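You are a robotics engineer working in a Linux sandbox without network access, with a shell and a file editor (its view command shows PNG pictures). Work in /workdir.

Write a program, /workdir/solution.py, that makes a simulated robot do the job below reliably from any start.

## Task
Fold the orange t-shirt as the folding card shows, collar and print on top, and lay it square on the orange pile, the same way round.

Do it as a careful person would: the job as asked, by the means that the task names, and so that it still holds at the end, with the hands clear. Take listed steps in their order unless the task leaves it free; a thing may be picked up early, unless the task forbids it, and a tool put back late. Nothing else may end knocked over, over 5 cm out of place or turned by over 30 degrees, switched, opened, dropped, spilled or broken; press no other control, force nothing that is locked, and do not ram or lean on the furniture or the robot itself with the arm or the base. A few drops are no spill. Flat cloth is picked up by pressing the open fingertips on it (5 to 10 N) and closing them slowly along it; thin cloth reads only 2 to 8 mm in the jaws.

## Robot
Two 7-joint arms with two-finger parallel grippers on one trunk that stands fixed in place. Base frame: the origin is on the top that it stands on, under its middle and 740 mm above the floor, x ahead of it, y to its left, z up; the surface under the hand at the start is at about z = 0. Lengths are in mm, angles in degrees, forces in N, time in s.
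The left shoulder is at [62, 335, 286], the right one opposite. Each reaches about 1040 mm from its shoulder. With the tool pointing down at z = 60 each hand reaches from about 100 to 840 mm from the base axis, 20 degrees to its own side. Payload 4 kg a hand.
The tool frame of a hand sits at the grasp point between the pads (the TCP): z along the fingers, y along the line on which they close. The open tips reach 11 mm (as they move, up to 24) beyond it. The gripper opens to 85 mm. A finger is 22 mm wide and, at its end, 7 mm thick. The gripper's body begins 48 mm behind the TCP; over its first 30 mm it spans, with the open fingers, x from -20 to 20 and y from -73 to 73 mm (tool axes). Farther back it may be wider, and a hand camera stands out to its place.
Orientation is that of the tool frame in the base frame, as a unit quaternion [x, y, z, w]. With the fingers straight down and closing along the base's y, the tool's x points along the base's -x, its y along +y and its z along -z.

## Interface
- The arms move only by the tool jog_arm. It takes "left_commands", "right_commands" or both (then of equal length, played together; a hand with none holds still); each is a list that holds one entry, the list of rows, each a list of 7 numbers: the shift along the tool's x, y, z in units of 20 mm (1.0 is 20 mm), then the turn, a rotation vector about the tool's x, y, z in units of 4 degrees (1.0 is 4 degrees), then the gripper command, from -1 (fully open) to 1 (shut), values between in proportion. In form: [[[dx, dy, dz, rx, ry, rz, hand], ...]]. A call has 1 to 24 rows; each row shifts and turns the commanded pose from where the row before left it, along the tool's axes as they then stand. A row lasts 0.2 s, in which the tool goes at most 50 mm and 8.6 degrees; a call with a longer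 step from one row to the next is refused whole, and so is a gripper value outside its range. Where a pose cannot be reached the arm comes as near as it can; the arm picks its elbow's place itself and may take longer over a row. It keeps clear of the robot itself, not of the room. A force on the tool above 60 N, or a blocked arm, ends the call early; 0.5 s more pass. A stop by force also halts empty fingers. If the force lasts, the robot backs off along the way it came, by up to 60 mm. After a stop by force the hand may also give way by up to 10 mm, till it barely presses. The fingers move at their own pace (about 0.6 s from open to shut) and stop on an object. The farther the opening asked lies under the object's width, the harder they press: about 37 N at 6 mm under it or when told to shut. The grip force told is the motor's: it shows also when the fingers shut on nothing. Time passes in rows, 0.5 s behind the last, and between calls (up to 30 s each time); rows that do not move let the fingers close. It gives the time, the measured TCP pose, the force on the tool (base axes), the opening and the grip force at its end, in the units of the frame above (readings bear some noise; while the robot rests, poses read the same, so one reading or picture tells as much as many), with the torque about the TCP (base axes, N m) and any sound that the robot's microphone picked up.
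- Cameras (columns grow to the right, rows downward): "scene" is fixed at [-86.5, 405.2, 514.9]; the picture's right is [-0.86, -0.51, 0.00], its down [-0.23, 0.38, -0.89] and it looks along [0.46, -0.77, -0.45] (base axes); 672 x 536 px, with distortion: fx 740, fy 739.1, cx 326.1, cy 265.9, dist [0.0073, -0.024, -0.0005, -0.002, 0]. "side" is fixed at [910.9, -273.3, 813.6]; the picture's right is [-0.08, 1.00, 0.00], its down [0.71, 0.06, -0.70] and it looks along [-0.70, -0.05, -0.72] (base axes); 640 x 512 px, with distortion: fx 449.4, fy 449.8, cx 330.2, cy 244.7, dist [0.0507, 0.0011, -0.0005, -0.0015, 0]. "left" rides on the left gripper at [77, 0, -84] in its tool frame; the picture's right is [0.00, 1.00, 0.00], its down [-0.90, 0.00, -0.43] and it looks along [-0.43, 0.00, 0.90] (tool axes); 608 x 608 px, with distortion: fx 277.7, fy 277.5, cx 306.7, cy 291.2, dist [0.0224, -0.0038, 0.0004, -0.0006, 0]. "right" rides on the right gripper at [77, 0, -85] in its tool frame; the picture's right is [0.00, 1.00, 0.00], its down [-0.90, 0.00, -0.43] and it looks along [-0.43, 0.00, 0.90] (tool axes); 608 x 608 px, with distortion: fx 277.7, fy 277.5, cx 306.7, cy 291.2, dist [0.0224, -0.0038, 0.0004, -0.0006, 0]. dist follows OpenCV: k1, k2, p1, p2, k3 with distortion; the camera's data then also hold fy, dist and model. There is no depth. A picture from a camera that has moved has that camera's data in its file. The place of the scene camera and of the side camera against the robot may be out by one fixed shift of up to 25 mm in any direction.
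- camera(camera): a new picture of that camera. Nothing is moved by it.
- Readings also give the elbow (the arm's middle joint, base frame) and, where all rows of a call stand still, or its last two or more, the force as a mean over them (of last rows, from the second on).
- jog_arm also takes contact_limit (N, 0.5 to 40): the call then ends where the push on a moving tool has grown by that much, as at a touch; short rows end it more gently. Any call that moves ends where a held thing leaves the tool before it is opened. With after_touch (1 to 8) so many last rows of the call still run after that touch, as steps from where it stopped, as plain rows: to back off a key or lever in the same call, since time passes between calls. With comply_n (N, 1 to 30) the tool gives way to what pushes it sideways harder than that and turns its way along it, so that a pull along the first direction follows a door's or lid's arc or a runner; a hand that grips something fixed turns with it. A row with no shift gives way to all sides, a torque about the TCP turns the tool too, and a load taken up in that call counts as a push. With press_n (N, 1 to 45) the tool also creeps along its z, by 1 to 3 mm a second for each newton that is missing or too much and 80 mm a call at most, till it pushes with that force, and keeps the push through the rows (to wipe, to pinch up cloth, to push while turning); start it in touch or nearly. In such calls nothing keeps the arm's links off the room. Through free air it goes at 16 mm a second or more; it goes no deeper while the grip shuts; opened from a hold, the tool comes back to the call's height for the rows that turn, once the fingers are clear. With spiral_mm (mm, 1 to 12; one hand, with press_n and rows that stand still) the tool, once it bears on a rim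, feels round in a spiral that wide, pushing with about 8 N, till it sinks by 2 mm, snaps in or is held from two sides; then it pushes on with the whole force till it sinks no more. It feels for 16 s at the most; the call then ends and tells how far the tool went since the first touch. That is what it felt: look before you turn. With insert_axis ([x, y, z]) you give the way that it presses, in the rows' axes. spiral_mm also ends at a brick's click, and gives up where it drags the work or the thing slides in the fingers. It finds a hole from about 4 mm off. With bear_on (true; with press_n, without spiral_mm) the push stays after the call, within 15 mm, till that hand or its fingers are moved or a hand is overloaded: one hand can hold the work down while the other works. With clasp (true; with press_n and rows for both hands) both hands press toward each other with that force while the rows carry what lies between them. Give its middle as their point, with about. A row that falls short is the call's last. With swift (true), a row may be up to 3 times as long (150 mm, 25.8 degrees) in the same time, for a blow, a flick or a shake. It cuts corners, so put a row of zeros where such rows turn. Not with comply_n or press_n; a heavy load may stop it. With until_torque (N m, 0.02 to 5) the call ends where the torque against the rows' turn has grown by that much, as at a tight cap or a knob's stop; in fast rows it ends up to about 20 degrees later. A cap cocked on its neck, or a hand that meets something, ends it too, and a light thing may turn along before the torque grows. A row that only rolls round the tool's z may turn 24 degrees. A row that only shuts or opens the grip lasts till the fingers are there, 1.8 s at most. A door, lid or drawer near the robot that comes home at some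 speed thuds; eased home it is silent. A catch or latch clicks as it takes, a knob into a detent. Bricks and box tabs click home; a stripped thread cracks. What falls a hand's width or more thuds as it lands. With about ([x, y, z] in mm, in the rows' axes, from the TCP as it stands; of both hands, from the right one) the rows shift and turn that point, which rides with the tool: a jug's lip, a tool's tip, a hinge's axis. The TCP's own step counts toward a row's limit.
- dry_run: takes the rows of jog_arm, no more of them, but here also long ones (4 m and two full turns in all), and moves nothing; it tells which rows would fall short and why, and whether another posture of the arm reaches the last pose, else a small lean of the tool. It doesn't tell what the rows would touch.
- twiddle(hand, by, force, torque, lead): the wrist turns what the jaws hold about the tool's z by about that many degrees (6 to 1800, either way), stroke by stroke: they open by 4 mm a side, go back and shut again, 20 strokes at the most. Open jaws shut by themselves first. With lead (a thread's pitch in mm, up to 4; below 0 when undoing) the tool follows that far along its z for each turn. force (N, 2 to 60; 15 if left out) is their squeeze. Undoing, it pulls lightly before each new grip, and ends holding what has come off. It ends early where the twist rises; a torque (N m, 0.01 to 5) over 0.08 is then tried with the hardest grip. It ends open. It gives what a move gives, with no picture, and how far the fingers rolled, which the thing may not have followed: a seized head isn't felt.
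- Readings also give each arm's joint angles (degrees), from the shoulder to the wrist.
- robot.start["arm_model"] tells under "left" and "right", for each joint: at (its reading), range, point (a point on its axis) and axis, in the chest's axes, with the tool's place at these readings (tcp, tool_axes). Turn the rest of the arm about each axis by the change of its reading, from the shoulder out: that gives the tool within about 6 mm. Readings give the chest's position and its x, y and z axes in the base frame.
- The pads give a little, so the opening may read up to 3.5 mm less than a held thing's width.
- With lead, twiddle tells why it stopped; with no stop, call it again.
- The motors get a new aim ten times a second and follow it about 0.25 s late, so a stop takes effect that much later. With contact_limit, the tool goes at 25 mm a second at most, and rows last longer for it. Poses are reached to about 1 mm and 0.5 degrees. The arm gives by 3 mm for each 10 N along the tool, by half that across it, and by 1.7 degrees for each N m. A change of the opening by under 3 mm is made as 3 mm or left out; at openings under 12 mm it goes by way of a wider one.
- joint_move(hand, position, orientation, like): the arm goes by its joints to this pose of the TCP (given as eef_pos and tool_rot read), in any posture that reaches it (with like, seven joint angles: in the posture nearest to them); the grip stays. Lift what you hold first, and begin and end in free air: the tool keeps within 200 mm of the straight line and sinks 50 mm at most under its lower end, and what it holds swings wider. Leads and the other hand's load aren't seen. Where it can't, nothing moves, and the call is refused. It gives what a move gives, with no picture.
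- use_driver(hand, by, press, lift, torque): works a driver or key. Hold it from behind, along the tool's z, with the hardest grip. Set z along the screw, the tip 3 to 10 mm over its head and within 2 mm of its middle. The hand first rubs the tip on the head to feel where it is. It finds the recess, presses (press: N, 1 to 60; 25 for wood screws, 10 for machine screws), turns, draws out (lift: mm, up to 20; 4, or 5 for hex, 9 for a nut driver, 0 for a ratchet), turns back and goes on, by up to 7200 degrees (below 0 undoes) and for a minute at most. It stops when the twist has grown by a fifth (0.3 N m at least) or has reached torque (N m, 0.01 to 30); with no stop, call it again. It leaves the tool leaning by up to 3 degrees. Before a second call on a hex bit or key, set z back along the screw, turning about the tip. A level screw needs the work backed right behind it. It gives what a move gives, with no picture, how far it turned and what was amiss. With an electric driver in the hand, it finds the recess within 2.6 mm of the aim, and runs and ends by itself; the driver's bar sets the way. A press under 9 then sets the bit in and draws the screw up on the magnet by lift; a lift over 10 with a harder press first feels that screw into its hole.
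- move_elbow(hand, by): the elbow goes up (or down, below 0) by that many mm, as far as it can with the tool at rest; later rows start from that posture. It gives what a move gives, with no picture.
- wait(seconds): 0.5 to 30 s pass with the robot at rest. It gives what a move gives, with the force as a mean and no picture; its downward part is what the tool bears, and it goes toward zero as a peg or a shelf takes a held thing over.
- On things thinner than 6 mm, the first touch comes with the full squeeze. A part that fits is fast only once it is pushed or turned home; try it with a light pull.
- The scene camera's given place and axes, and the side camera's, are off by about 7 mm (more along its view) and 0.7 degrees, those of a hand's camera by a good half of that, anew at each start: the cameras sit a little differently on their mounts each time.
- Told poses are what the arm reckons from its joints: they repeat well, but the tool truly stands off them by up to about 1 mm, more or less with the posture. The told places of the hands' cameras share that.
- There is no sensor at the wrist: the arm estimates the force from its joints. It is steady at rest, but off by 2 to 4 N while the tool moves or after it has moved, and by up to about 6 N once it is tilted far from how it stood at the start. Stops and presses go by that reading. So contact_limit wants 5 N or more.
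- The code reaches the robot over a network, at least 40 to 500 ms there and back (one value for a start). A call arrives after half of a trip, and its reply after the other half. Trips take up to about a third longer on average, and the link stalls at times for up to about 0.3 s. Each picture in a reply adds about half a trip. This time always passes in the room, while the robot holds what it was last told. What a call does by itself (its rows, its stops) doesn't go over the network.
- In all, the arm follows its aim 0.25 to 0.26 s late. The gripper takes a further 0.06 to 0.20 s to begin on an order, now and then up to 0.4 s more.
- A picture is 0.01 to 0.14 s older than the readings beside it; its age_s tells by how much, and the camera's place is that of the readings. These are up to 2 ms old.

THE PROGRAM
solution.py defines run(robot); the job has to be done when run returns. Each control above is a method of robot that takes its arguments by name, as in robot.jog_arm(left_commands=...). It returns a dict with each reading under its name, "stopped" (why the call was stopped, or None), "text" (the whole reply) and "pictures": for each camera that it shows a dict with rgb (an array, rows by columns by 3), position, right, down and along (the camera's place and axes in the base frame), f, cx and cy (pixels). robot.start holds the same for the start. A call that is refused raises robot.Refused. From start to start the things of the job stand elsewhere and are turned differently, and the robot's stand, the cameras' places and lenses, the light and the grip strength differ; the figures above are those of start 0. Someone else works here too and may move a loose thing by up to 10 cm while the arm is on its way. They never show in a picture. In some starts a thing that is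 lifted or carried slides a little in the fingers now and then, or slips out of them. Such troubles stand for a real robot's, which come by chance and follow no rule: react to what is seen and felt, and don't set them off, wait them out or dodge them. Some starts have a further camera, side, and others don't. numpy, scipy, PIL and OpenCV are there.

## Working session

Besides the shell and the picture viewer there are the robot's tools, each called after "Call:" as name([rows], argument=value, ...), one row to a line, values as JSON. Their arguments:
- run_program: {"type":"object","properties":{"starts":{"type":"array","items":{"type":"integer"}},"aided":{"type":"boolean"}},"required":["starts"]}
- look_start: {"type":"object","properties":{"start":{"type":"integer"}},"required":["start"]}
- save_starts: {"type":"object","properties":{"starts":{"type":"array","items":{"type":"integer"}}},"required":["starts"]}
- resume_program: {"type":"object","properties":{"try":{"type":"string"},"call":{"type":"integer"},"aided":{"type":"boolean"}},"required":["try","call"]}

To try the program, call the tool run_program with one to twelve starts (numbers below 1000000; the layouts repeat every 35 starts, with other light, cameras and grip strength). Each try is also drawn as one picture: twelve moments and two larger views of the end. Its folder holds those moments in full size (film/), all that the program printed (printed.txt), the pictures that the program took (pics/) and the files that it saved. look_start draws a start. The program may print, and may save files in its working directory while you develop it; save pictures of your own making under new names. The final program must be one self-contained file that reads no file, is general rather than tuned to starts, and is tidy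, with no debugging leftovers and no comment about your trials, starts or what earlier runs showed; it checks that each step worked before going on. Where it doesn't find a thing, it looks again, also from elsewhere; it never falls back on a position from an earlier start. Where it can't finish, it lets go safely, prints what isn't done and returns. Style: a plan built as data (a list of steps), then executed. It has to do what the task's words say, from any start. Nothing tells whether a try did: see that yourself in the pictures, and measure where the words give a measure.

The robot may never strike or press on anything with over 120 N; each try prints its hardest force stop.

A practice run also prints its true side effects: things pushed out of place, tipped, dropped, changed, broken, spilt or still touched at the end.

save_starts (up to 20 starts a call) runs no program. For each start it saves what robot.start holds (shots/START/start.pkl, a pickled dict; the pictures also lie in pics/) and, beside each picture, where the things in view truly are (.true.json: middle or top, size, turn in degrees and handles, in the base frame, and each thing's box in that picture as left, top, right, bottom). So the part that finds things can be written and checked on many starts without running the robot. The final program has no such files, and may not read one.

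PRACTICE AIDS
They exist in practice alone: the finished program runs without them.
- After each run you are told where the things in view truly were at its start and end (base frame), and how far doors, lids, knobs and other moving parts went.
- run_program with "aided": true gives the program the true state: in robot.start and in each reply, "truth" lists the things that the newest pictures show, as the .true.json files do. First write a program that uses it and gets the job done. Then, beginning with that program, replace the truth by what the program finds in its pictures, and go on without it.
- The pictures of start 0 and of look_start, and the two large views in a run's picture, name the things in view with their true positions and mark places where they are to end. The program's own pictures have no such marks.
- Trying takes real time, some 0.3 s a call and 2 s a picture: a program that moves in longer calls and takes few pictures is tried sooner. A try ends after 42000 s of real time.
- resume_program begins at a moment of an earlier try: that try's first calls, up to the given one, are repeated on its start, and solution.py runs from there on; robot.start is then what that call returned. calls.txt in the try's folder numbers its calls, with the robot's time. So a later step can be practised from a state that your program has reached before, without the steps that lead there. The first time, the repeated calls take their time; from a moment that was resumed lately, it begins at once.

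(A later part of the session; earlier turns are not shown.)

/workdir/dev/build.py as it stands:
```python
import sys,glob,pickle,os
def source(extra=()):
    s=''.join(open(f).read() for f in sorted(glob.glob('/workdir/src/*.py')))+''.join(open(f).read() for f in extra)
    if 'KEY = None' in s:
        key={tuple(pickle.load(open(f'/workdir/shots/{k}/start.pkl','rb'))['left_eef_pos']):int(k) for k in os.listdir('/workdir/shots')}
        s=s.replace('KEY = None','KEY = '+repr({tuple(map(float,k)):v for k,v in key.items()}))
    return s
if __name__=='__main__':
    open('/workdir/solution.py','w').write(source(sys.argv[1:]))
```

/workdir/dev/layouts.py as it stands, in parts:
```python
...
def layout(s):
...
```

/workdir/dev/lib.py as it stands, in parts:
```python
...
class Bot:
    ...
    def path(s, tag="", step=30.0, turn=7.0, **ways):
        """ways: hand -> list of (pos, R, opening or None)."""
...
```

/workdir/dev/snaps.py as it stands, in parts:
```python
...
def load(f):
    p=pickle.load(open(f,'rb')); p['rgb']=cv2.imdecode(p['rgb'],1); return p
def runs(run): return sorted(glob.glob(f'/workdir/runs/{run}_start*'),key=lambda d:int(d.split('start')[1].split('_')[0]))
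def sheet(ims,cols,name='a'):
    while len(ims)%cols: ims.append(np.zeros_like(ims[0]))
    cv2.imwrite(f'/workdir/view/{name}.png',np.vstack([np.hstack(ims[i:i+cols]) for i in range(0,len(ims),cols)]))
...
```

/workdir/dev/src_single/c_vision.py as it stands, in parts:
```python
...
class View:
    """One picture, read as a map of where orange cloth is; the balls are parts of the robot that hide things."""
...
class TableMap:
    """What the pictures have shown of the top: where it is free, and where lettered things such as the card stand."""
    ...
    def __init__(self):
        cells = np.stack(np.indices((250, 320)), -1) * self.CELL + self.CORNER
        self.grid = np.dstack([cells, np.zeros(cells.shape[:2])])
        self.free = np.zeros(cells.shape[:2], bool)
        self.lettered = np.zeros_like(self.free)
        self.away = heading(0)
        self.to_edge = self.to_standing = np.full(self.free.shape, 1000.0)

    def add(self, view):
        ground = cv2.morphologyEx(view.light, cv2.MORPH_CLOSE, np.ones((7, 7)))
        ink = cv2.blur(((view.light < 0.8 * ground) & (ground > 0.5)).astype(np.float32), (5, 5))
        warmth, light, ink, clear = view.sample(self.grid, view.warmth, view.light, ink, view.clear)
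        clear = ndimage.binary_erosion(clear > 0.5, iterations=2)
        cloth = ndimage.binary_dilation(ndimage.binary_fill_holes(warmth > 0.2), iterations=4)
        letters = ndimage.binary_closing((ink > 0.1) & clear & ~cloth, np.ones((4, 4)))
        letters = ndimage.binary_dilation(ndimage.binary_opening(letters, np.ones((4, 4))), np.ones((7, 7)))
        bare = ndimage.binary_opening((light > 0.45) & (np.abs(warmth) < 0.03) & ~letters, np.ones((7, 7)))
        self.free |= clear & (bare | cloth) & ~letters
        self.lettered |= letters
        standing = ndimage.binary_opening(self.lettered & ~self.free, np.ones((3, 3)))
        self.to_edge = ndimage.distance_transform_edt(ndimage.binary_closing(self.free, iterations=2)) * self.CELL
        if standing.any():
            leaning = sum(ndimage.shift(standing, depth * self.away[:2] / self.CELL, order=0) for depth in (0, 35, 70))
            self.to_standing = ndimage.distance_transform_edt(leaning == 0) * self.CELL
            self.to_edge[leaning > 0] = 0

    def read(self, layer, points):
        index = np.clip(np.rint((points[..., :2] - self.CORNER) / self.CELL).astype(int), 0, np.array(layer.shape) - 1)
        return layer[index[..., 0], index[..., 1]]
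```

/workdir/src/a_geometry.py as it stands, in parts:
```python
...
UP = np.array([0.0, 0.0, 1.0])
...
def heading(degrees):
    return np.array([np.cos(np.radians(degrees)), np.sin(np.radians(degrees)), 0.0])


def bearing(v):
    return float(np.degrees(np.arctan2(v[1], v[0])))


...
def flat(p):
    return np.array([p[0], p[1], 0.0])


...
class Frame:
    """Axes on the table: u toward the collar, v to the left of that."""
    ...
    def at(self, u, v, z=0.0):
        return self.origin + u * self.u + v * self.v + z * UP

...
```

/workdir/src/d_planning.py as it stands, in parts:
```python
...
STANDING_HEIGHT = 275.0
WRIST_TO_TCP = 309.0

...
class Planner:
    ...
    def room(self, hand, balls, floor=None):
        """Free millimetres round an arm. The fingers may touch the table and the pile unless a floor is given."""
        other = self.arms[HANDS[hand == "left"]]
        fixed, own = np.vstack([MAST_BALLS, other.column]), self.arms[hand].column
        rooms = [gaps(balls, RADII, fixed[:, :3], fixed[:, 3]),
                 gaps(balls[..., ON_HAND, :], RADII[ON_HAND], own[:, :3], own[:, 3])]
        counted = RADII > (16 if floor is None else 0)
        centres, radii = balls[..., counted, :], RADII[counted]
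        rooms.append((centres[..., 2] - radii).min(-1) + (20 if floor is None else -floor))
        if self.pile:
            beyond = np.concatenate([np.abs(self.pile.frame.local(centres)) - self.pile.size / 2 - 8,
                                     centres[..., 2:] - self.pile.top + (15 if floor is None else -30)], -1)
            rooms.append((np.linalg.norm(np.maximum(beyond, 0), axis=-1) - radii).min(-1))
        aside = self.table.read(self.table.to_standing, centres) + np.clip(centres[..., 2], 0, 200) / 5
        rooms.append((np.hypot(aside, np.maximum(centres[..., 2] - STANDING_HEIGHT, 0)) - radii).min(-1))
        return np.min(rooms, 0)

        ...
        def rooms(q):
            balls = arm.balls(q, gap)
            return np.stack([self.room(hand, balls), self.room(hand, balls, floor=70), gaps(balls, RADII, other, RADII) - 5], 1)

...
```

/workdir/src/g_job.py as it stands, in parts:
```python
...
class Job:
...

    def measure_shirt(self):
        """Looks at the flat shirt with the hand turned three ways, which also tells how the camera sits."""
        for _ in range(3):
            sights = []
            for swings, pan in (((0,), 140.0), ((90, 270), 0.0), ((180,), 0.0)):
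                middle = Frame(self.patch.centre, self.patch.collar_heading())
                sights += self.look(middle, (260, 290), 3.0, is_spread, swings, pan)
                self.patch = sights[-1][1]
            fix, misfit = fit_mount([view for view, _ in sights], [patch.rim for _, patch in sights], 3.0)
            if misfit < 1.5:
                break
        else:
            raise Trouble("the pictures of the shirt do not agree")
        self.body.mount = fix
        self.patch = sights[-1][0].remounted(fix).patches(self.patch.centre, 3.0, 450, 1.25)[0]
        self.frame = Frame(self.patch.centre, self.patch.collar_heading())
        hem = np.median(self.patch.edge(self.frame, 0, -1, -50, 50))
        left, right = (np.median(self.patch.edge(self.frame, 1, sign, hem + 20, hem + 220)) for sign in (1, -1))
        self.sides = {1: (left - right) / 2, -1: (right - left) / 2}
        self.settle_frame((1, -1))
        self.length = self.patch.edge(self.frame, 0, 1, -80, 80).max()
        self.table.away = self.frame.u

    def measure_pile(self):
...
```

View /workdir/view/a.png

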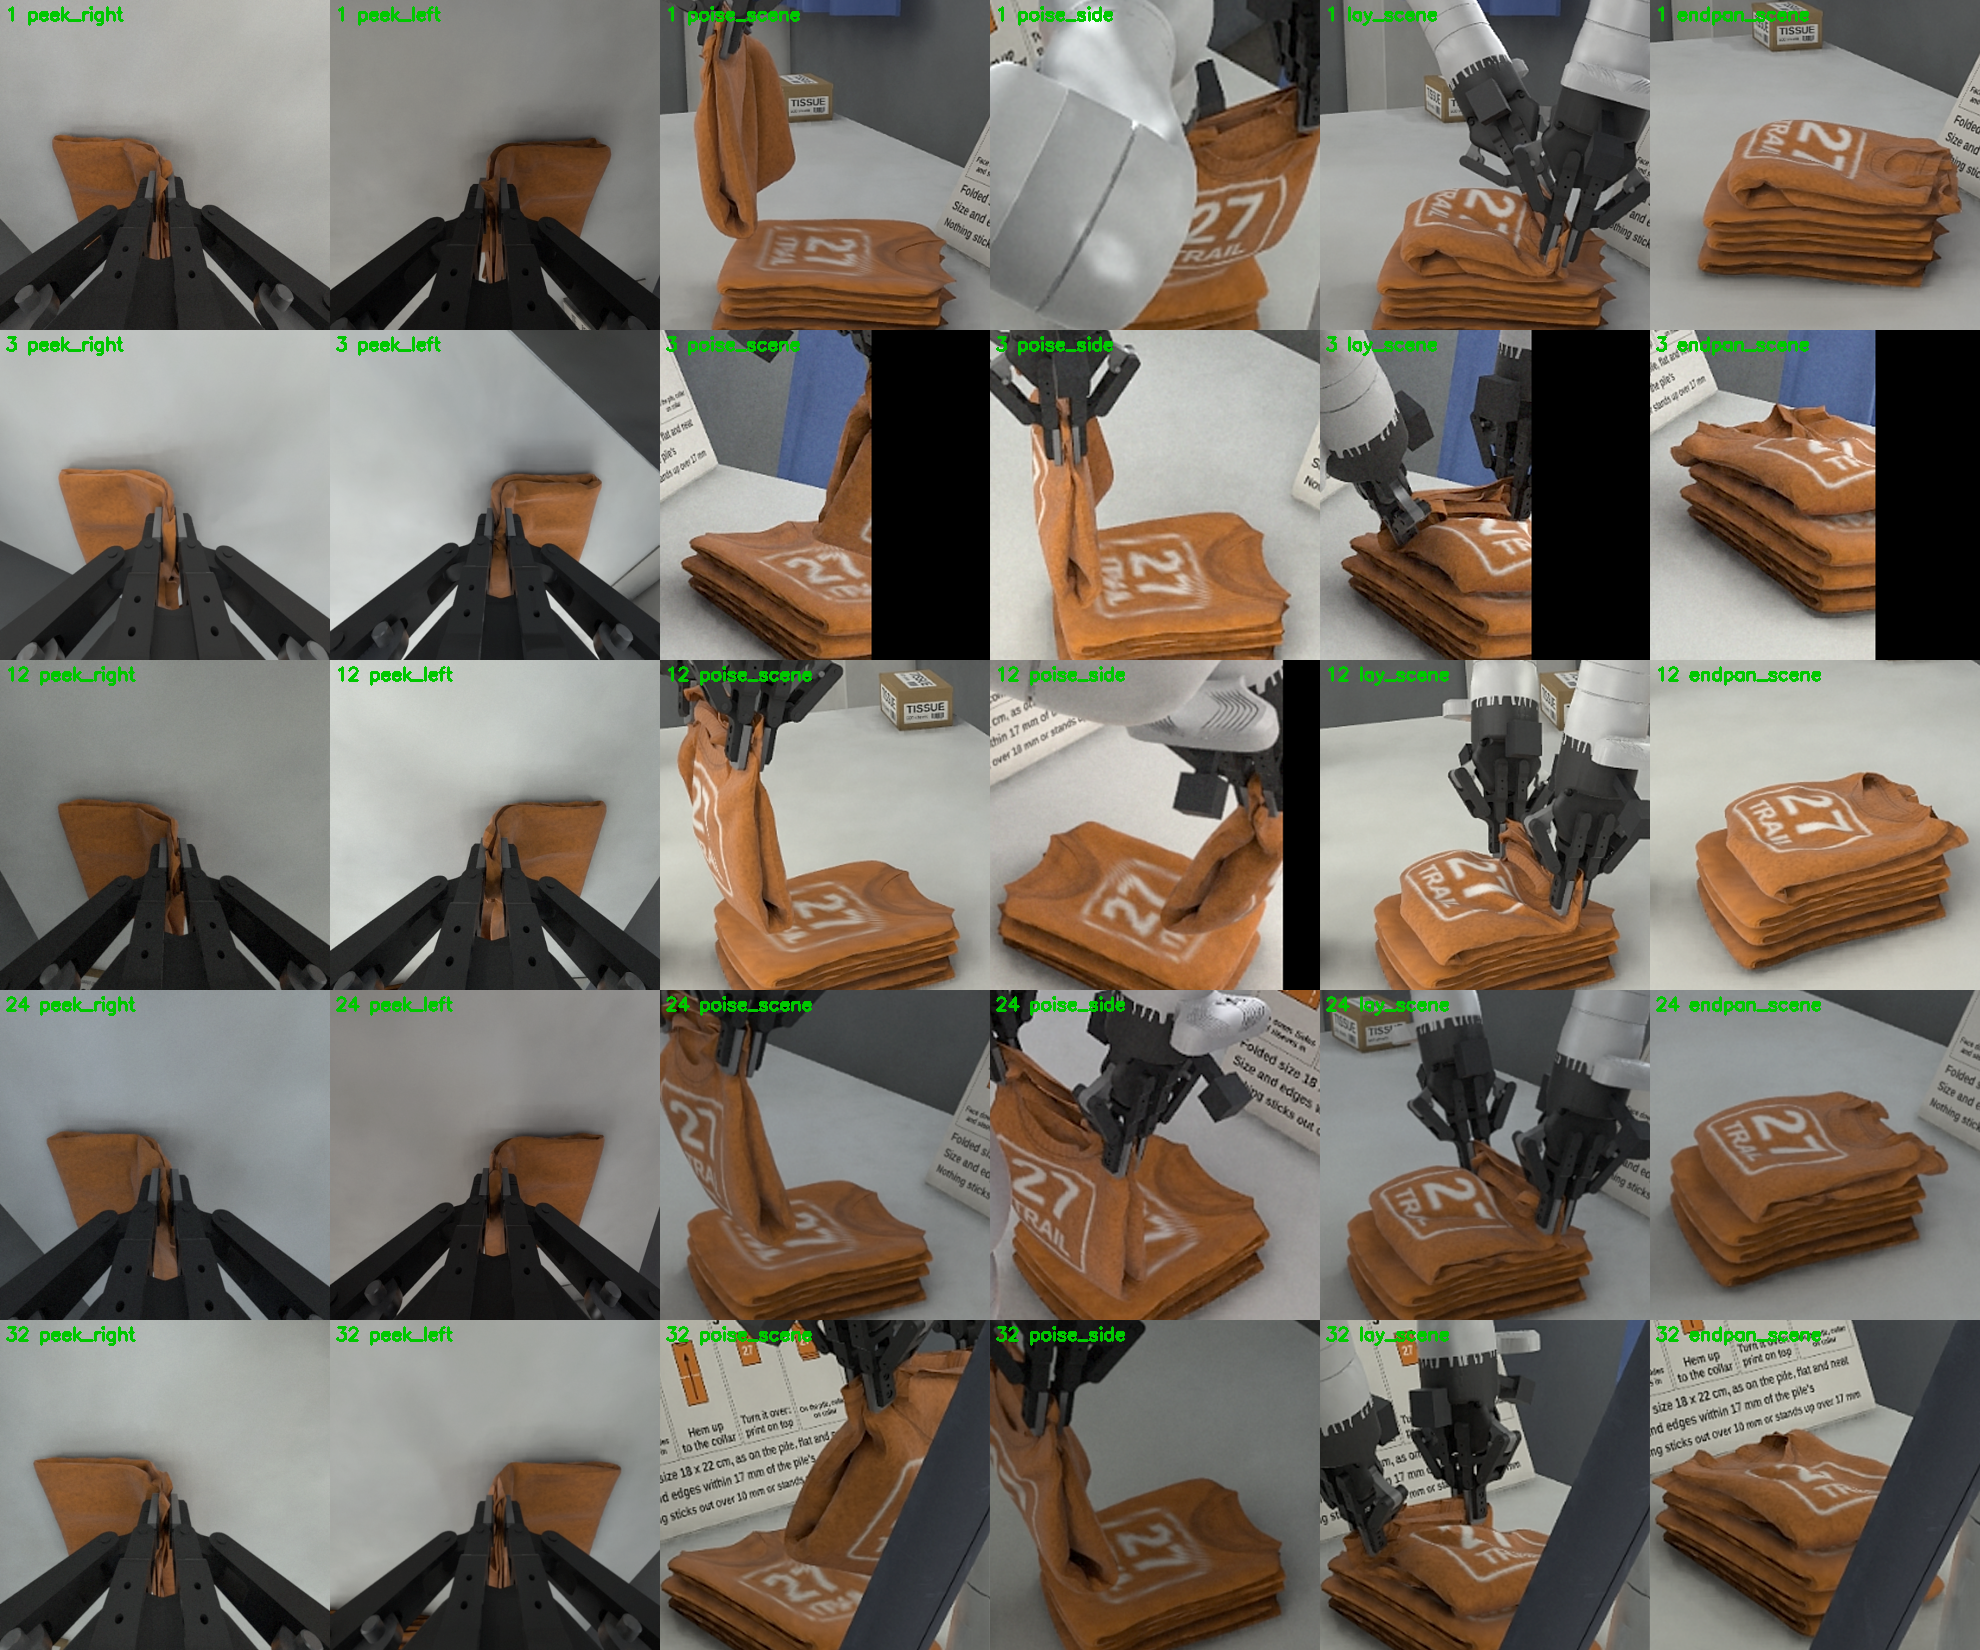

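```bash
cd /workdir && python3 - <<'E'
p='src/c_vision.py'; s=open(p).read()
s=s.replace('''        self.lettered = np.zeros_like(self.free)
        self.away = heading(0)
''','''        self.lettered, self.seen = np.zeros_like(self.free), np.zeros_like(self.free)
        self.away, self.depth = heading(0), np.inf  # across the far edge, and how far off that lies
''')
s=s.replace('''        self.lettered |= letters
''','''        self.lettered |= letters
        self.seen |= clear
''')
s=s.replace('''    def read(self, layer, points):''','''    def find_far_edge(self, frame):
        """The longest straight end of the free top ahead of the frame."""
        labels = ndimage.label(self.free)[0]
        top = labels == self.read(labels, frame.origin)
        ends = self.grid[top & ndimage.binary_dilation(self.seen & ~self.free & ~self.lettered)]
        lines = []
        for way in map(heading, frame.yaw + np.arange(-35, 36)):
            counts, depths = np.histogram(ends @ way, frame.origin @ way + np.arange(150, 700, self.CELL))
            counts = np.convolve(counts, [1, 1, 1], "same")
            lines.append((counts.max(), way, depths[counts.argmax()]))
        count, way, depth = max(lines, key=lambda line: line[0])
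        self.away, self.depth = (way, depth) if count * self.CELL > 250 else (frame.u, np.inf)

    def read(self, layer, points):''')
open(p,'w').write(s)
p='src/g_job.py'; s=open(p).read()
s=s.replace("        self.table.away = self.frame.u\n","        self.table.find_far_edge(Frame(self.patch.centre, self.frame.yaw))\n")
open(p,'w').write(s)
p='src/d_planning.py'; s=open(p).read()
s=s.replace('''        return np.min(rooms, 0)''','''        rooms.append((self.table.depth + OVERHANG - centres @ self.table.away - radii).min(-1))
        return np.min(rooms, 0)''')
s=s.replace("WRIST_TO_TCP = 309.0","OVERHANG = 75.0  # of an arm beyond the top's far edge\nWRIST_TO_TCP = 309.0")
open(p,'w').write(s)
E
cat > dev/t_map.py <<'E'
import sys; sys.path.insert(0,'dev')
from layouts import *
from snaps import *
import build; exec(build.source()); ims=[]; done=set()
for run in sys.argv[1:]:
  for d in runs(run):
    s=int(d.split('start')[1].split('_')[0]); L=layout(s); S=Frame(L['hem'],L['yaw'])
    if s in done: continue
    done.add(s); M=TableMap(); fs=sorted(glob.glob(d+'/v*right.pkl')); out=[]
    for f in [f for f in fs if 'find' in f]: p=load(f); M.add(View(p,p['balls']))
    M.find_far_edge(Frame(S.at(230,0),S.yaw)); out+=[round(bearing(M.away)),round(M.depth)if M.depth<1e4 else None]
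    for f in [f for f in fs if 'measure_shirt' in f]: p=load(f); M.add(View(p,p['balls']))
    M.find_far_edge(Frame(S.at(230,0),S.yaw)); out+=[round(bearing(M.away)),round(M.depth)if M.depth<1e4 else None]
    for f in [f for f in fs if 'pile' in f or 'fold' in f]: p=load(f); M.add(View(p,p['balls']))
    print(s,out,end='; ')
    im=np.dstack([M.free*150+M.seen*50,(M.to_standing==0)*255,M.lettered*120]).astype(np.uint8); px=lambda p:(int((p[1]+850)/5),int((p[0]+200)/5))
    if M.depth<1e4: cv2.line(im,px(M.away*M.depth+np.cross(UP,M.away)*900),px(M.away*M.depth-np.cross(UP,M.away)*900),(0,255,255))
    if L['card']: t=L['card']; C=Frame(flat(t['centre']),t['yaw']+90); cv2.line(im,px(C.at(-96,210)),px(C.at(-96,-210)),(255,255,255))
    im=im[::-1,::-1].copy(); cv2.putText(im,str(s),(5,20),0,0.6,(255,255,255),2); ims.append(im)
sheet(ims,5)
E
export OMP_NUM_THREADS=1; python3 dev/t_map.py 013 012
```

```text
1 [6, None, 0, 752]; 3 [39, None, 45, 562]; 4 [45, 506, 44, 515]; 6 [45, 505, 45, 510]; 9 [-3, None, 0, 766]; 12 [4, None, 0, 763]; 13 [11, None, 0, 760]; 15 [-7, None, 0, 763]; 17 [7, None, -1, 716]; 20 [29, None, 45, 570]; 24 [-1, None, 1, 767]; 32 [-1, None, -1, 761]; 2 [-8, None, 0, 707]; 8 [-12, None, 0, 713]; 10 [47, None, 45, 568]; 22 [-8, None, 0, 758]; 33 [-16, None, 0, 763]; 
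```

View /workdir/view/a.png

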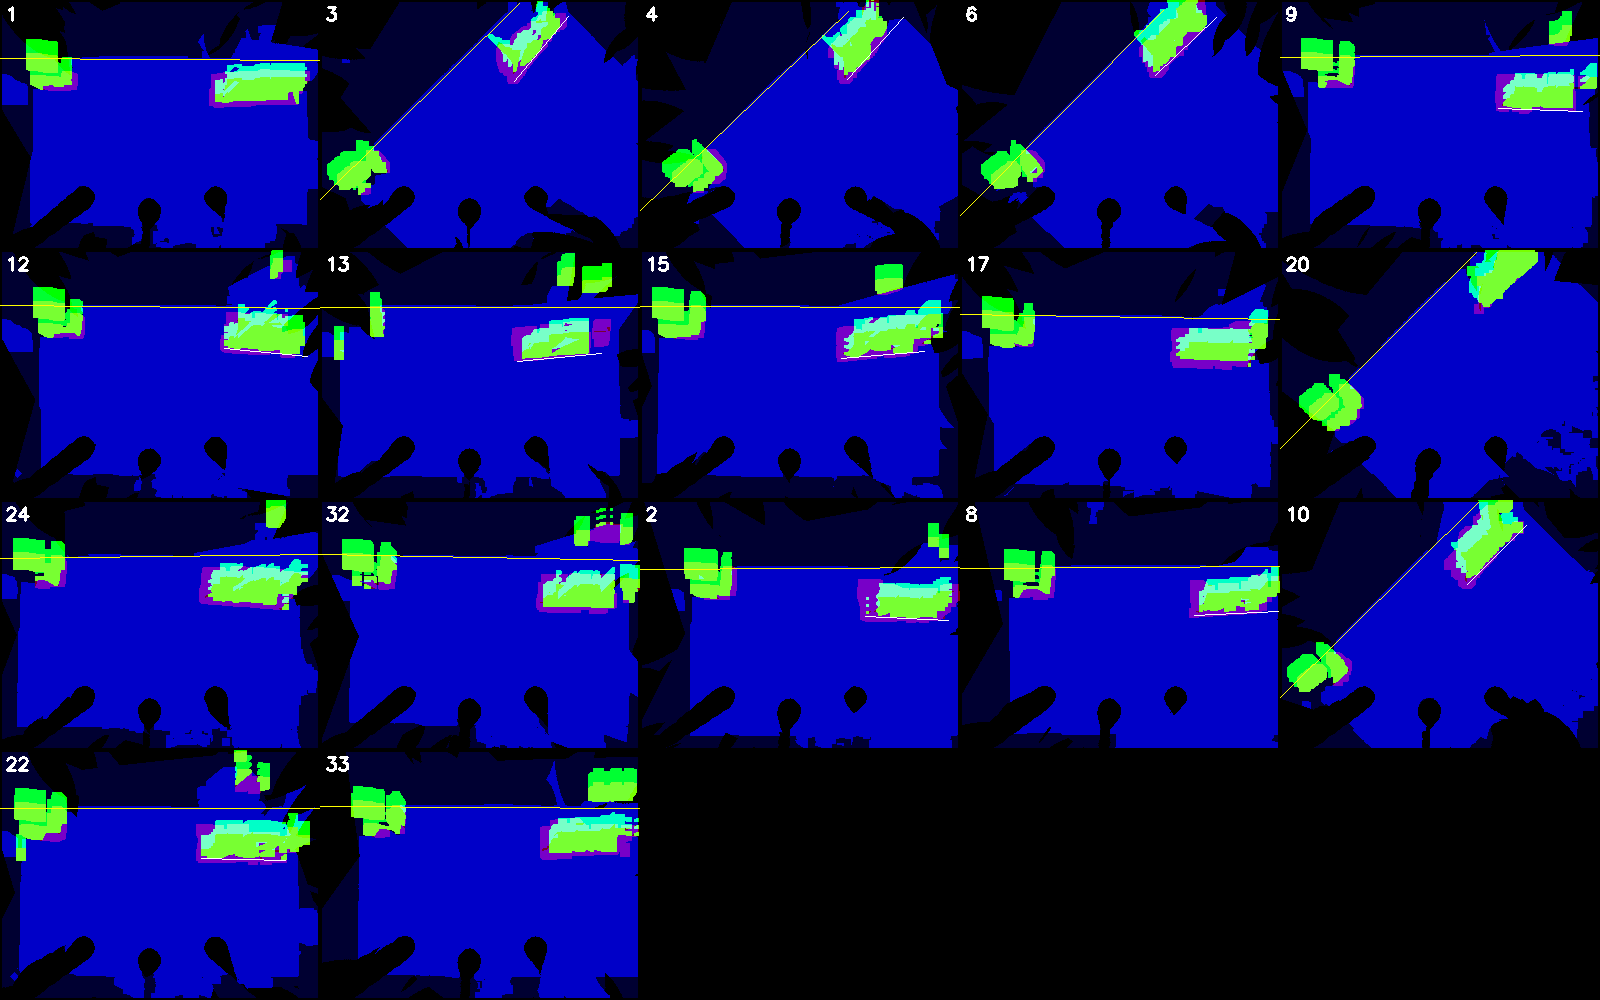

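```bash
cd /workdir; wc -l src/*.py dev/*.py; cat src/a_geometry.py src/b_arms.py
```

```text
   112 src/a_geometry.py
    84 src/b_arms.py
   215 src/c_vision.py
   138 src/d_planning.py
   147 src/e_strokes.py
   114 src/f_body.py
   302 src/g_job.py
    12 src/h_run.py
     9 dev/build.py
    12 dev/crop.py
    46 dev/dbg.py
    23 dev/e1.py
    25 dev/e2.py
    44 dev/e3.py
    37 dev/e4.py
    49 dev/e5.py
    19 dev/ext.py
    24 dev/f1.py
    27 dev/geo.py
    20 dev/kin.py
    23 dev/last.py
    28 dev/layouts.py
   155 dev/lib.py
    15 dev/list.py
    20 dev/map.py
     5 dev/mk.py
    95 dev/mock.py
     9 dev/mockx.py
    11 dev/o1.py
    13 dev/pics.py
    13 dev/res.py
    23 dev/room.py
    16 dev/sheet.py
    28 dev/sill.py
    16 dev/snaps.py
    18 dev/stage.py
    16 dev/t_cal.py
    12 dev/t_carry.py
    20 dev/t_map.py
    12 dev/t_pick.py
    29 dev/t_plan.py
    25 dev/t_two.py
    19 dev/t_vis.py
     9 dev/t_vis2.py
    16 dev/tops.py
    16 dev/tops2.py
    22 dev/wall.py
    21 dev/x1.py
  2164 total
import copy
import itertools
from dataclasses import dataclass, replace

import cv2
import numpy as np
from scipy import ndimage
from scipy.optimize import least_squares
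from scipy.spatial import cKDTree
from scipy.spatial.transform import Rotation

HANDS = ("left", "right")
UP = np.array([0.0, 0.0, 1.0])


class Trouble(Exception):
    """A step could not be done."""


# ---------------------------------------------------------------- geometry

def unit(v):
    return np.asarray(v, float) / np.linalg.norm(v)


def heading(degrees):
    return np.array([np.cos(np.radians(degrees)), np.sin(np.radians(degrees)), 0.0])


def bearing(v):
    return float(np.degrees(np.arctan2(v[1], v[0])))


def wrap(degrees):
    return (degrees + 180.0) % 360.0 - 180.0


def turn(axis, degrees):
    return Rotation.from_rotvec(np.radians(degrees) * unit(axis)).as_matrix()


def flat(p):
    return np.array([p[0], p[1], 0.0])


@dataclass
class Frame:
    """Axes on the table: u toward the collar, v to the left of that."""
    origin: np.ndarray
    yaw: float

    @property
    def u(self):
        return heading(self.yaw)

    @property
    def v(self):
        return heading(self.yaw + 90)

    def at(self, u, v, z=0.0):
        return self.origin + u * self.u + v * self.v + z * UP

    def local(self, points):
        return (np.asarray(points) - self.origin) @ np.stack([self.u, self.v], 1)

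    def toward(self, other, share):
        return Frame(self.origin + share * (other.origin - self.origin), self.yaw + share * (other.yaw - self.yaw))


def carried(points, frame, places):
    """Where the points would lie if the frame were taken to each of the places (other frames)."""
    local = frame.local(points)
    origins, axes = np.array([place.origin for place in places]), np.array([[place.u, place.v] for place in places])
    return origins[:, None] + local @ axes + points[:, 2:] * UP


@dataclass
class Pose:
    """The tool's place and axes, and the opening of its jaws."""
    p: np.ndarray
    R: np.ndarray
    gap: float

    def raised(self, dz):
        return replace(self, p=self.p + dz * UP)


def finger_reach(gap):
    """How far the fingertips stand beyond the TCP at this opening."""
    return np.sqrt(57.15 ** 2 - (gap / 2 - 5.7) ** 2) - 32.85


def tips_at(point, R, gap):
    """The pose with the middle of the fingertips over the point and their lowest corner at its height."""
    low = 11 * abs(R[2, 0]) + (gap / 2 + 7) * abs(R[2, 1])
    return Pose(point + low * UP - finger_reach(gap) * R[:, 2], R, gap)


def upright(closing):
    """The tool's axes with the fingers straight down and closing along this line."""
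    return np.stack([np.cross(closing, -UP), closing, -UP], 1)


def between(a, b, share):
    spin = Rotation.from_matrix(a.R.T @ b.R).as_rotvec()
    return Pose(a.p + share * (b.p - a.p), a.R @ Rotation.from_rotvec(share * spin).as_matrix(),
                a.gap + share * (b.gap - a.gap))


def rows_needed(a, b, step=48.0):
    angle = np.degrees(Rotation.from_matrix(a.R.T @ b.R).magnitude())
    return max(1, int(np.ceil(np.linalg.norm(b.p - a.p) / step)), int(np.ceil(angle / 8.4)))


# ---------------------------------------------------------------- the arms' shape and room

TOOL_BALLS = np.array([  # x, y, z in the tool's frame, radius
    [0, 0, -60, 30], [0, 0, -95, 40], [0, 0, -140, 42], [0, 0, -190, 42], [0, 0, -245, 42],
    [77, 0, -88, 24], [55, 22, -165, 30], [55, -22, -165, 30], [-38, 0, -112, 22]], float)
ARM_BALLS = [  # from joint, to joint, share of the way, radius
    (1, 3, 0.22, 52), (1, 3, 0.4, 50), (1, 3, 0.6, 50), (1, 3, 0.8, 52), (1, 3, 1.0, 68),
    (3, 5, 0.25, 50), (3, 5, 0.5, 44), (3, 5, 0.75, 44), (3, 5, 1.0, 54)]
FINGER_BALLS = [(4, 4, 13), (6, -20, 16), (28, -52, 20)]  # beyond the jaw's face, along the tool, radius
RADII = np.array([b[3] for b in ARM_BALLS] + list(TOOL_BALLS[:, 3]) + [b[2] for b in FINGER_BALLS] * 2)
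ON_HAND = np.arange(len(RADII)) >= len(ARM_BALLS)
MAST_BALLS = np.array([[-0.24 * k, 0, 120 + k, 22] for k in range(0, 900, 30)]
                      + [[x, 0, 105, 28] for x in (-75, -40, 0, 28, 52)] + [[0, 0, 25, 52], [0, 0, 65, 42]], float)


def gaps(centres, radii, others, other_radii):
    """The least room between two sets of balls; leading axes are broadcast."""
    squares = ((centres ** 2).sum(-1)[..., :, None] + (others ** 2).sum(-1)[..., None, :]
               - 2 * centres @ np.swapaxes(others, -1, -2))
    return (np.sqrt(np.maximum(squares, 0)) - radii[:, None] - other_radii).min((-1, -2))


class Arm:
    """Kinematics of one arm, for many postures at a time."""

    def __init__(self, start, hand):
        model = start["arm_model"][hand]
        chest, origin = np.array(start["chest axes"]).T, np.array(start["chest position"])
        self.zero = np.array(model["at"], float)
        self.limits = np.array(model["range"], float)
        self.axes = np.array([unit(chest @ a) for a in model["axis"]])
        self.points = np.array(model["point"]) @ chest.T + origin
        self.tcp = chest @ model["tcp"] + origin
        self.tool = chest @ np.array(model["tool_axes"]).T
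        foot, shoulder = self.points[0], self.points[1]
        self.column = np.array([[*foot[:2], z, 50] for z in range(20, 260, 45)] + [[*foot[:2], shoulder[2], 68]])

    def chain(self, q):
        """Tool place and axes, joint axes and joint points of the postures q."""
        R, t = np.broadcast_to(np.eye(3), (len(q), 3, 3)), np.zeros((len(q), 3))
        axes, points = [], []
        for axis, point, angle in zip(self.axes, self.points, np.radians(q - self.zero).T):
            axes.append(R @ axis)
            points.append(R @ point + t)
            K = np.cross(np.eye(3), axis)
            R = R @ (np.eye(3) + np.sin(angle)[:, None, None] * K + (1 - np.cos(angle))[:, None, None] * (K @ K))
            t = points[-1] - R @ point
        return R @ self.tcp + t, R @ self.tool, np.stack(axes, 1), np.stack(points, 1)

    def track(self, q, p, R, rounds):
        """Goes to the poses by the least joint motion, as the arm itself does. Also tells the miss."""
        for _ in range(rounds):
            at, axes_now, axes, points = self.chain(q)
            miss = np.hstack([(p - at) / 300, Rotation.from_matrix(R @ axes_now.transpose(0, 2, 1)).as_rotvec()])
            J = np.concatenate([np.cross(axes, at[:, None] - points) / 300, axes], 2)
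            step = (J @ np.linalg.solve(J.transpose(0, 2, 1) @ J + 1e-4 * np.eye(6), miss[..., None]))[..., 0]
            q = q + np.degrees(step / np.maximum(1, np.abs(step).max(1, keepdims=True) / 0.5))
        return q, 300 * np.linalg.norm(miss, axis=1)

    def postures(self, pose):
        """Elbow-up postures that reach the pose, with the elbow swung out or in by different amounts."""
        wrist = pose.p - 309 * pose.R[:, 2] - self.points[1]
        aim = bearing(wrist) * self.axes[0, 2]
        q = np.array([[aim + 0.6 * swing, 45, swing, 95, -0.6 * swing, 55, 0] for swing in range(-100, 81, 20)], float)
        axes_now = self.chain(q)[1]
        twist = np.arctan2(axes_now[:, :, 1] @ pose.R[:, 0], axes_now[:, :, 0] @ pose.R[:, 0])
        q[:, 6] = np.degrees(twist) * np.sign(self.axes[6] @ self.tool[:, 2])
        return q

    def slack(self, q):
        """Degrees to the nearest joint stop; a nearly straight elbow counts as one."""
        room = np.minimum(q - self.limits[:, 0], self.limits[:, 1] - q).min(-1)
        return np.minimum(room, (q[..., 3] - 20) / 2)

    def balls(self, q, gap):
        p, R, _, points = self.chain(q)
        links = np.stack([points[:, a] + s * (points[:, b] - points[:, a]) for a, b, s, _ in ARM_BALLS], 1)
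        local = np.zeros((len(q), ON_HAND.sum(), 3))
        local[:, :len(TOOL_BALLS)] = TOOL_BALLS[:, :3]
        for k, (side, (out, along, _)) in enumerate(itertools.product((1, -1), FINGER_BALLS), len(TOOL_BALLS)):
            local[:, k, 1], local[:, k, 2] = side * (out + gap * (0.3 if out > 20 else 0.5)), along
        return np.concatenate([links, p[:, None] + local @ R.transpose(0, 2, 1)], 1)
```

```bash
cd /workdir; cat src/c_vision.py
```

```text
# ---------------------------------------------------------------- seeing

class View:
    """One picture, read as a map of where orange cloth is; the balls are parts of the robot that hide things."""

    def __init__(self, picture, balls):
        self.eye = np.array(picture["position"], float)
        self.axes = np.array([picture[k] for k in ("right", "down", "along")], float)
        self.focal = np.array([picture["f"], picture.get("fy", picture["f"])], float)
        self.middle = np.array([picture["cx"], picture["cy"]], float)
        self.lens = np.array(picture.get("dist", np.zeros(5)), float)
        rgb = cv2.GaussianBlur(np.asarray(picture["rgb"], np.float32), (0, 0), 0.7) + 1
        bright = rgb.min(2)
        rgb /= np.median(rgb[bright >= np.percentile(bright, 70)], 0)
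        self.warmth = (rgb[..., 0] - rgb[..., 1]) / (rgb[..., 0] + rgb[..., 1] + 0.1)
        self.pale = rgb[..., 2] / rgb[..., 0]
        self.light = rgb.min(2)
        rows, columns = np.indices(bright.shape)
        rays = np.dstack([(columns - self.middle[0]) / self.focal[0], (rows - self.middle[1]) / self.focal[1],
                          np.ones(bright.shape)]).astype(np.float32)
        rays /= np.linalg.norm(rays, axis=2, keepdims=True)
        self.clear = np.ones(bright.shape, np.float32)
        for centre, radius in zip((balls[:, :3] - self.eye) @ self.axes.T, balls[:, 3]):
            if centre @ centre > (radius + 20) ** 2:
                self.clear[rays @ centre.astype(np.float32) > np.sqrt(centre @ centre - radius ** 2)] = 0

    def remounted(self, fix):
        """The same view with its camera shifted (mm) and turned (degrees) along and about its own axes."""
        view = copy.copy(self)
        view.eye = self.eye + fix[:3] @ self.axes
        view.axes = Rotation.from_rotvec(np.radians(fix[3:])).as_matrix() @ self.axes
        return view

    def pixels(self, points):
        seen = (points - self.eye) @ self.axes.T
        x, y = (seen[..., k] / np.maximum(seen[..., 2], 1.0) for k in (0, 1))
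        k1, k2, p1, p2, k3 = self.lens
        r2 = np.minimum(x * x + y * y, 3.0)
        swell = 1 + k1 * r2 + k2 * r2 ** 2 + k3 * r2 ** 3
        bent = np.stack([x * swell + 2 * p1 * x * y + p2 * (r2 + 2 * x * x),
                         y * swell + 2 * p2 * x * y + p1 * (r2 + 2 * y * y)], -1)
        return np.where(seen[..., 2:] > 1, bent * self.focal + self.middle, -1e4).astype(np.float32)

    def sample(self, grid, *layers):
        pixels = self.pixels(grid)
        return [cv2.remap(layer, pixels, None, cv2.INTER_LINEAR) for layer in layers]

    def onto(self, points, z):
        """Slides points along their lines of sight to the height z."""
        return self.eye + (points - self.eye) * (z - self.eye[2]) / (points[..., 2:] - self.eye[2])

    def patches(self, centre, z, reach, cell):
        """The orange things round the centre, taken as lying at the height z; the largest first."""
        ticks = np.arange(-reach, reach, cell)
        grid = flat(centre) + np.stack([*np.meshgrid(ticks, ticks, indexing="ij"), np.full((len(ticks),) * 2, z)], -1)
        warmth, pale, clear = self.sample(grid, self.warmth, self.pale, self.clear)
        hidden = ndimage.binary_dilation(clear < 0.5, iterations=2, border_value=1)
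        cloth = ndimage.binary_opening((warmth > 0.13) & (clear >= 0.5), iterations=2)
        labels, count = ndimage.label(cloth)
        found = []
        for label in np.flatnonzero(np.bincount(labels.ravel())[1:] * cell ** 2 > 9000) + 1:
            own = labels == label
            if np.median(warmth[own]) < 0.19:
                continue
            whole = ndimage.binary_fill_holes(own)
            rim = max(cv2.findContours(whole.astype(np.uint8), cv2.RETR_EXTERNAL, cv2.CHAIN_APPROX_NONE)[0], key=len)[:, 0]
            white = ndimage.binary_erosion(whole, iterations=int(8 / cell)) & (pale > 0.7)
            found.append(Patch(grid[rim[:, 1], rim[:, 0]], grid[whole], grid[white], cell, (own & hidden).sum() * cell > 50))
        return sorted(found, key=lambda patch: -patch.area)


@dataclass
class Patch:
    """An orange thing seen from above: its rim, the cells inside it and those with white print."""
    rim: np.ndarray
    cells: np.ndarray
    white: np.ndarray
    cell: float
    cut: bool

    @property
    def area(self):
        return len(self.cells) * self.cell ** 2

    @property
    def printed(self):
        return len(self.white) * self.cell ** 2 > 1200

    @property
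    def centre(self):
        return flat(self.cells.mean(0))

    def seen_at(self, view, z):
        """The same patch of that view, taken as lying at another height."""
        scale = (z - view.eye[2]) / (self.rim[0, 2] - view.eye[2])
        return Patch(*(view.onto(points, z) for points in (self.rim, self.cells, self.white)), self.cell * scale, self.cut)

    def squared(self, near=None):
        """The heading of the straight edges, out of the four the one nearest to the given heading."""
        chords = np.roll(self.rim, -int(30 / self.cell), 0) - self.rim
        angles = np.degrees(np.arctan2(chords[:, 1], chords[:, 0]))
        offsets = lambda yaw: (angles - yaw + 45) % 90 - 45
        yaw = max(np.arange(90.0), key=lambda yaw: np.exp(-(offsets(yaw) / 5) ** 2).sum())
        for _ in range(8):
            yaw += np.average(offsets(yaw), weights=np.exp(-(offsets(yaw) / 6) ** 2))
        return yaw if near is None else near + (yaw - near + 45) % 90 - 45

    def edge(self, frame, axis, sign, low, high):
        """Where the rim lies along u (axis 0) or v (axis 1), on one side, every 4 mm of a stretch of the other axis."""
        local = frame.local(self.rim)
        bands = (np.abs(local[:, 1 - axis] - place) <= 2 for place in np.arange(low, high + 1, 4.0))
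        places = [sign * (sign * local[band, axis]).max() for band in bands if band.any()]
        if not places:
            raise Trouble("the shirt does not lie in the expected shape")
        return np.array(places)

    def outermost(self, frame, way):
        """The point of the rim, as (u, v), that lies farthest this way."""
        local = frame.local(self.rim)
        far = local @ way
        return local[far > far.max() - 1.5].mean(0)

    def rectangle(self, near=None):
        """A frame in the middle of a folded shirt, with its length and width."""
        frame = Frame(self.centre, self.squared(near))
        left, right = (np.median(self.edge(frame, 1, sign, -70, 70)) for sign in (1, -1))
        frame = Frame(frame.at(0, (left + right) / 2), frame.yaw)
        fold = np.median(self.edge(frame, 0, -1, -60, 60))
        collar = np.mean([self.edge(frame, 0, 1, *sorted((20 * sign, 80 * sign))).max() for sign in (1, -1)])
        return Frame(frame.at((fold + collar) / 2, 0), frame.yaw), collar - fold, left - right

    def print_heading(self):
        """Of a folded shirt: the way from its print toward its collar."""
        return bearing(self.centre - self.white.mean(0))

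    def collar_heading(self):
        """Of a spread shirt: the way toward its wide end."""
        def widening(yaw):
            u, v = Frame(self.centre, yaw).local(self.cells).T
            return np.mean(u * v * v)
        return wrap(max(self.squared() + 90 * np.arange(4), key=widening))


def fit_mount(views, rims, z):
    """The fix of a hand camera's mount under which the rims that it saw of one flat thing agree, and the misfit left."""
    rays = [(rim - view.eye) @ view.axes.T for view, rim in zip(views, rims)]

    def outlines(fix):
        return [view.onto(view.eye + ray @ view.axes, z)[:, :2] for view, ray in zip((v.remounted(fix) for v in views), rays)]

    fix = np.zeros(6)
    for _ in range(6):
        lines, matches = outlines(fix), []
        for a, b in itertools.combinations(range(len(views)), 2):
            nearest = cKDTree(lines[b]).query(lines[a][::6])[1]
            along = (np.roll(lines[b], -5, 0) - np.roll(lines[b], 5, 0))[nearest]
            matches.append((a, b, nearest, along[:, ::-1] * [1, -1] / np.maximum(np.linalg.norm(along, axis=1), 1)[:, None]))

        def misfit(fix):
            lines = outlines(fix)
            return np.concatenate([((lines[a][::6] - lines[b][nearest]) * normals).sum(1) for a, b, nearest, normals in matches])

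        fix = least_squares(lambda fix: np.r_[misfit(fix) / 2, fix / [3, 3, 3, 0.4, 0.4, 0.4]], fix, loss="soft_l1").x
    return fix, np.abs(misfit(fix)).mean()


class TableMap:
    """What the pictures have shown of the top: where it is free, and where lettered things such as the card stand."""
    CELL, CORNER = 5.0, np.array([-200.0, -850.0])

    def __init__(self):
        cells = np.stack(np.indices((250, 320)), -1) * self.CELL + self.CORNER
        self.grid = np.dstack([cells, np.zeros(cells.shape[:2])])
        self.free = np.zeros(cells.shape[:2], bool)
        self.lettered, self.seen = np.zeros_like(self.free), np.zeros_like(self.free)
        self.away, self.depth = heading(0), np.inf  # across the far edge, and how far off that lies
        self.to_edge = self.to_standing = np.full(self.free.shape, 1000.0)

    def add(self, view):
        ground = cv2.morphologyEx(view.light, cv2.MORPH_CLOSE, np.ones((7, 7)))
        ink = cv2.blur(((view.light < 0.8 * ground) & (ground > 0.5)).astype(np.float32), (5, 5))
        warmth, light, ink, clear = view.sample(self.grid, view.warmth, view.light, ink, view.clear)
        clear = ndimage.binary_erosion(clear > 0.5, iterations=2)
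        cloth = ndimage.binary_dilation(ndimage.binary_fill_holes(warmth > 0.2), iterations=4)
        letters = ndimage.binary_closing((ink > 0.1) & clear & ~cloth, np.ones((4, 4)))
        letters = ndimage.binary_dilation(ndimage.binary_opening(letters, np.ones((4, 4))), np.ones((7, 7)))
        bare = ndimage.binary_opening((light > 0.45) & (np.abs(warmth) < 0.03) & ~letters, np.ones((7, 7)))
        self.free |= clear & (bare | cloth) & ~letters
        self.lettered |= letters
        self.seen |= clear
        standing = ndimage.binary_opening(self.lettered & ~self.free, np.ones((3, 3)))
        self.to_edge = ndimage.distance_transform_edt(ndimage.binary_closing(self.free, iterations=2)) * self.CELL
        if standing.any():
            leaning = sum(ndimage.shift(standing, depth * self.away[:2] / self.CELL, order=0) for depth in (0, 35, 70))
            self.to_standing = ndimage.distance_transform_edt(leaning == 0) * self.CELL
            self.to_edge[leaning > 0] = 0

    def find_far_edge(self, frame):
        """The longest straight end of the free top ahead of the frame."""
        labels = ndimage.label(self.free)[0]
        top = labels == self.read(labels, frame.origin)
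        ends = self.grid[top & ndimage.binary_dilation(self.seen & ~self.free & ~self.lettered)]
        lines = []
        for way in map(heading, frame.yaw + np.arange(-35, 36)):
            counts, depths = np.histogram(ends @ way, frame.origin @ way + np.arange(150, 700, self.CELL))
            counts = np.convolve(counts, [1, 1, 1], "same")
            lines.append((counts.max(), way, depths[counts.argmax()]))
        count, way, depth = max(lines, key=lambda line: line[0])
        self.away, self.depth = (way, depth) if count * self.CELL > 250 else (frame.u, np.inf)

    def read(self, layer, points):
        index = np.clip(np.rint((points[..., :2] - self.CORNER) / self.CELL).astype(int), 0, np.array(layer.shape) - 1)
        return layer[index[..., 0], index[..., 1]]
```

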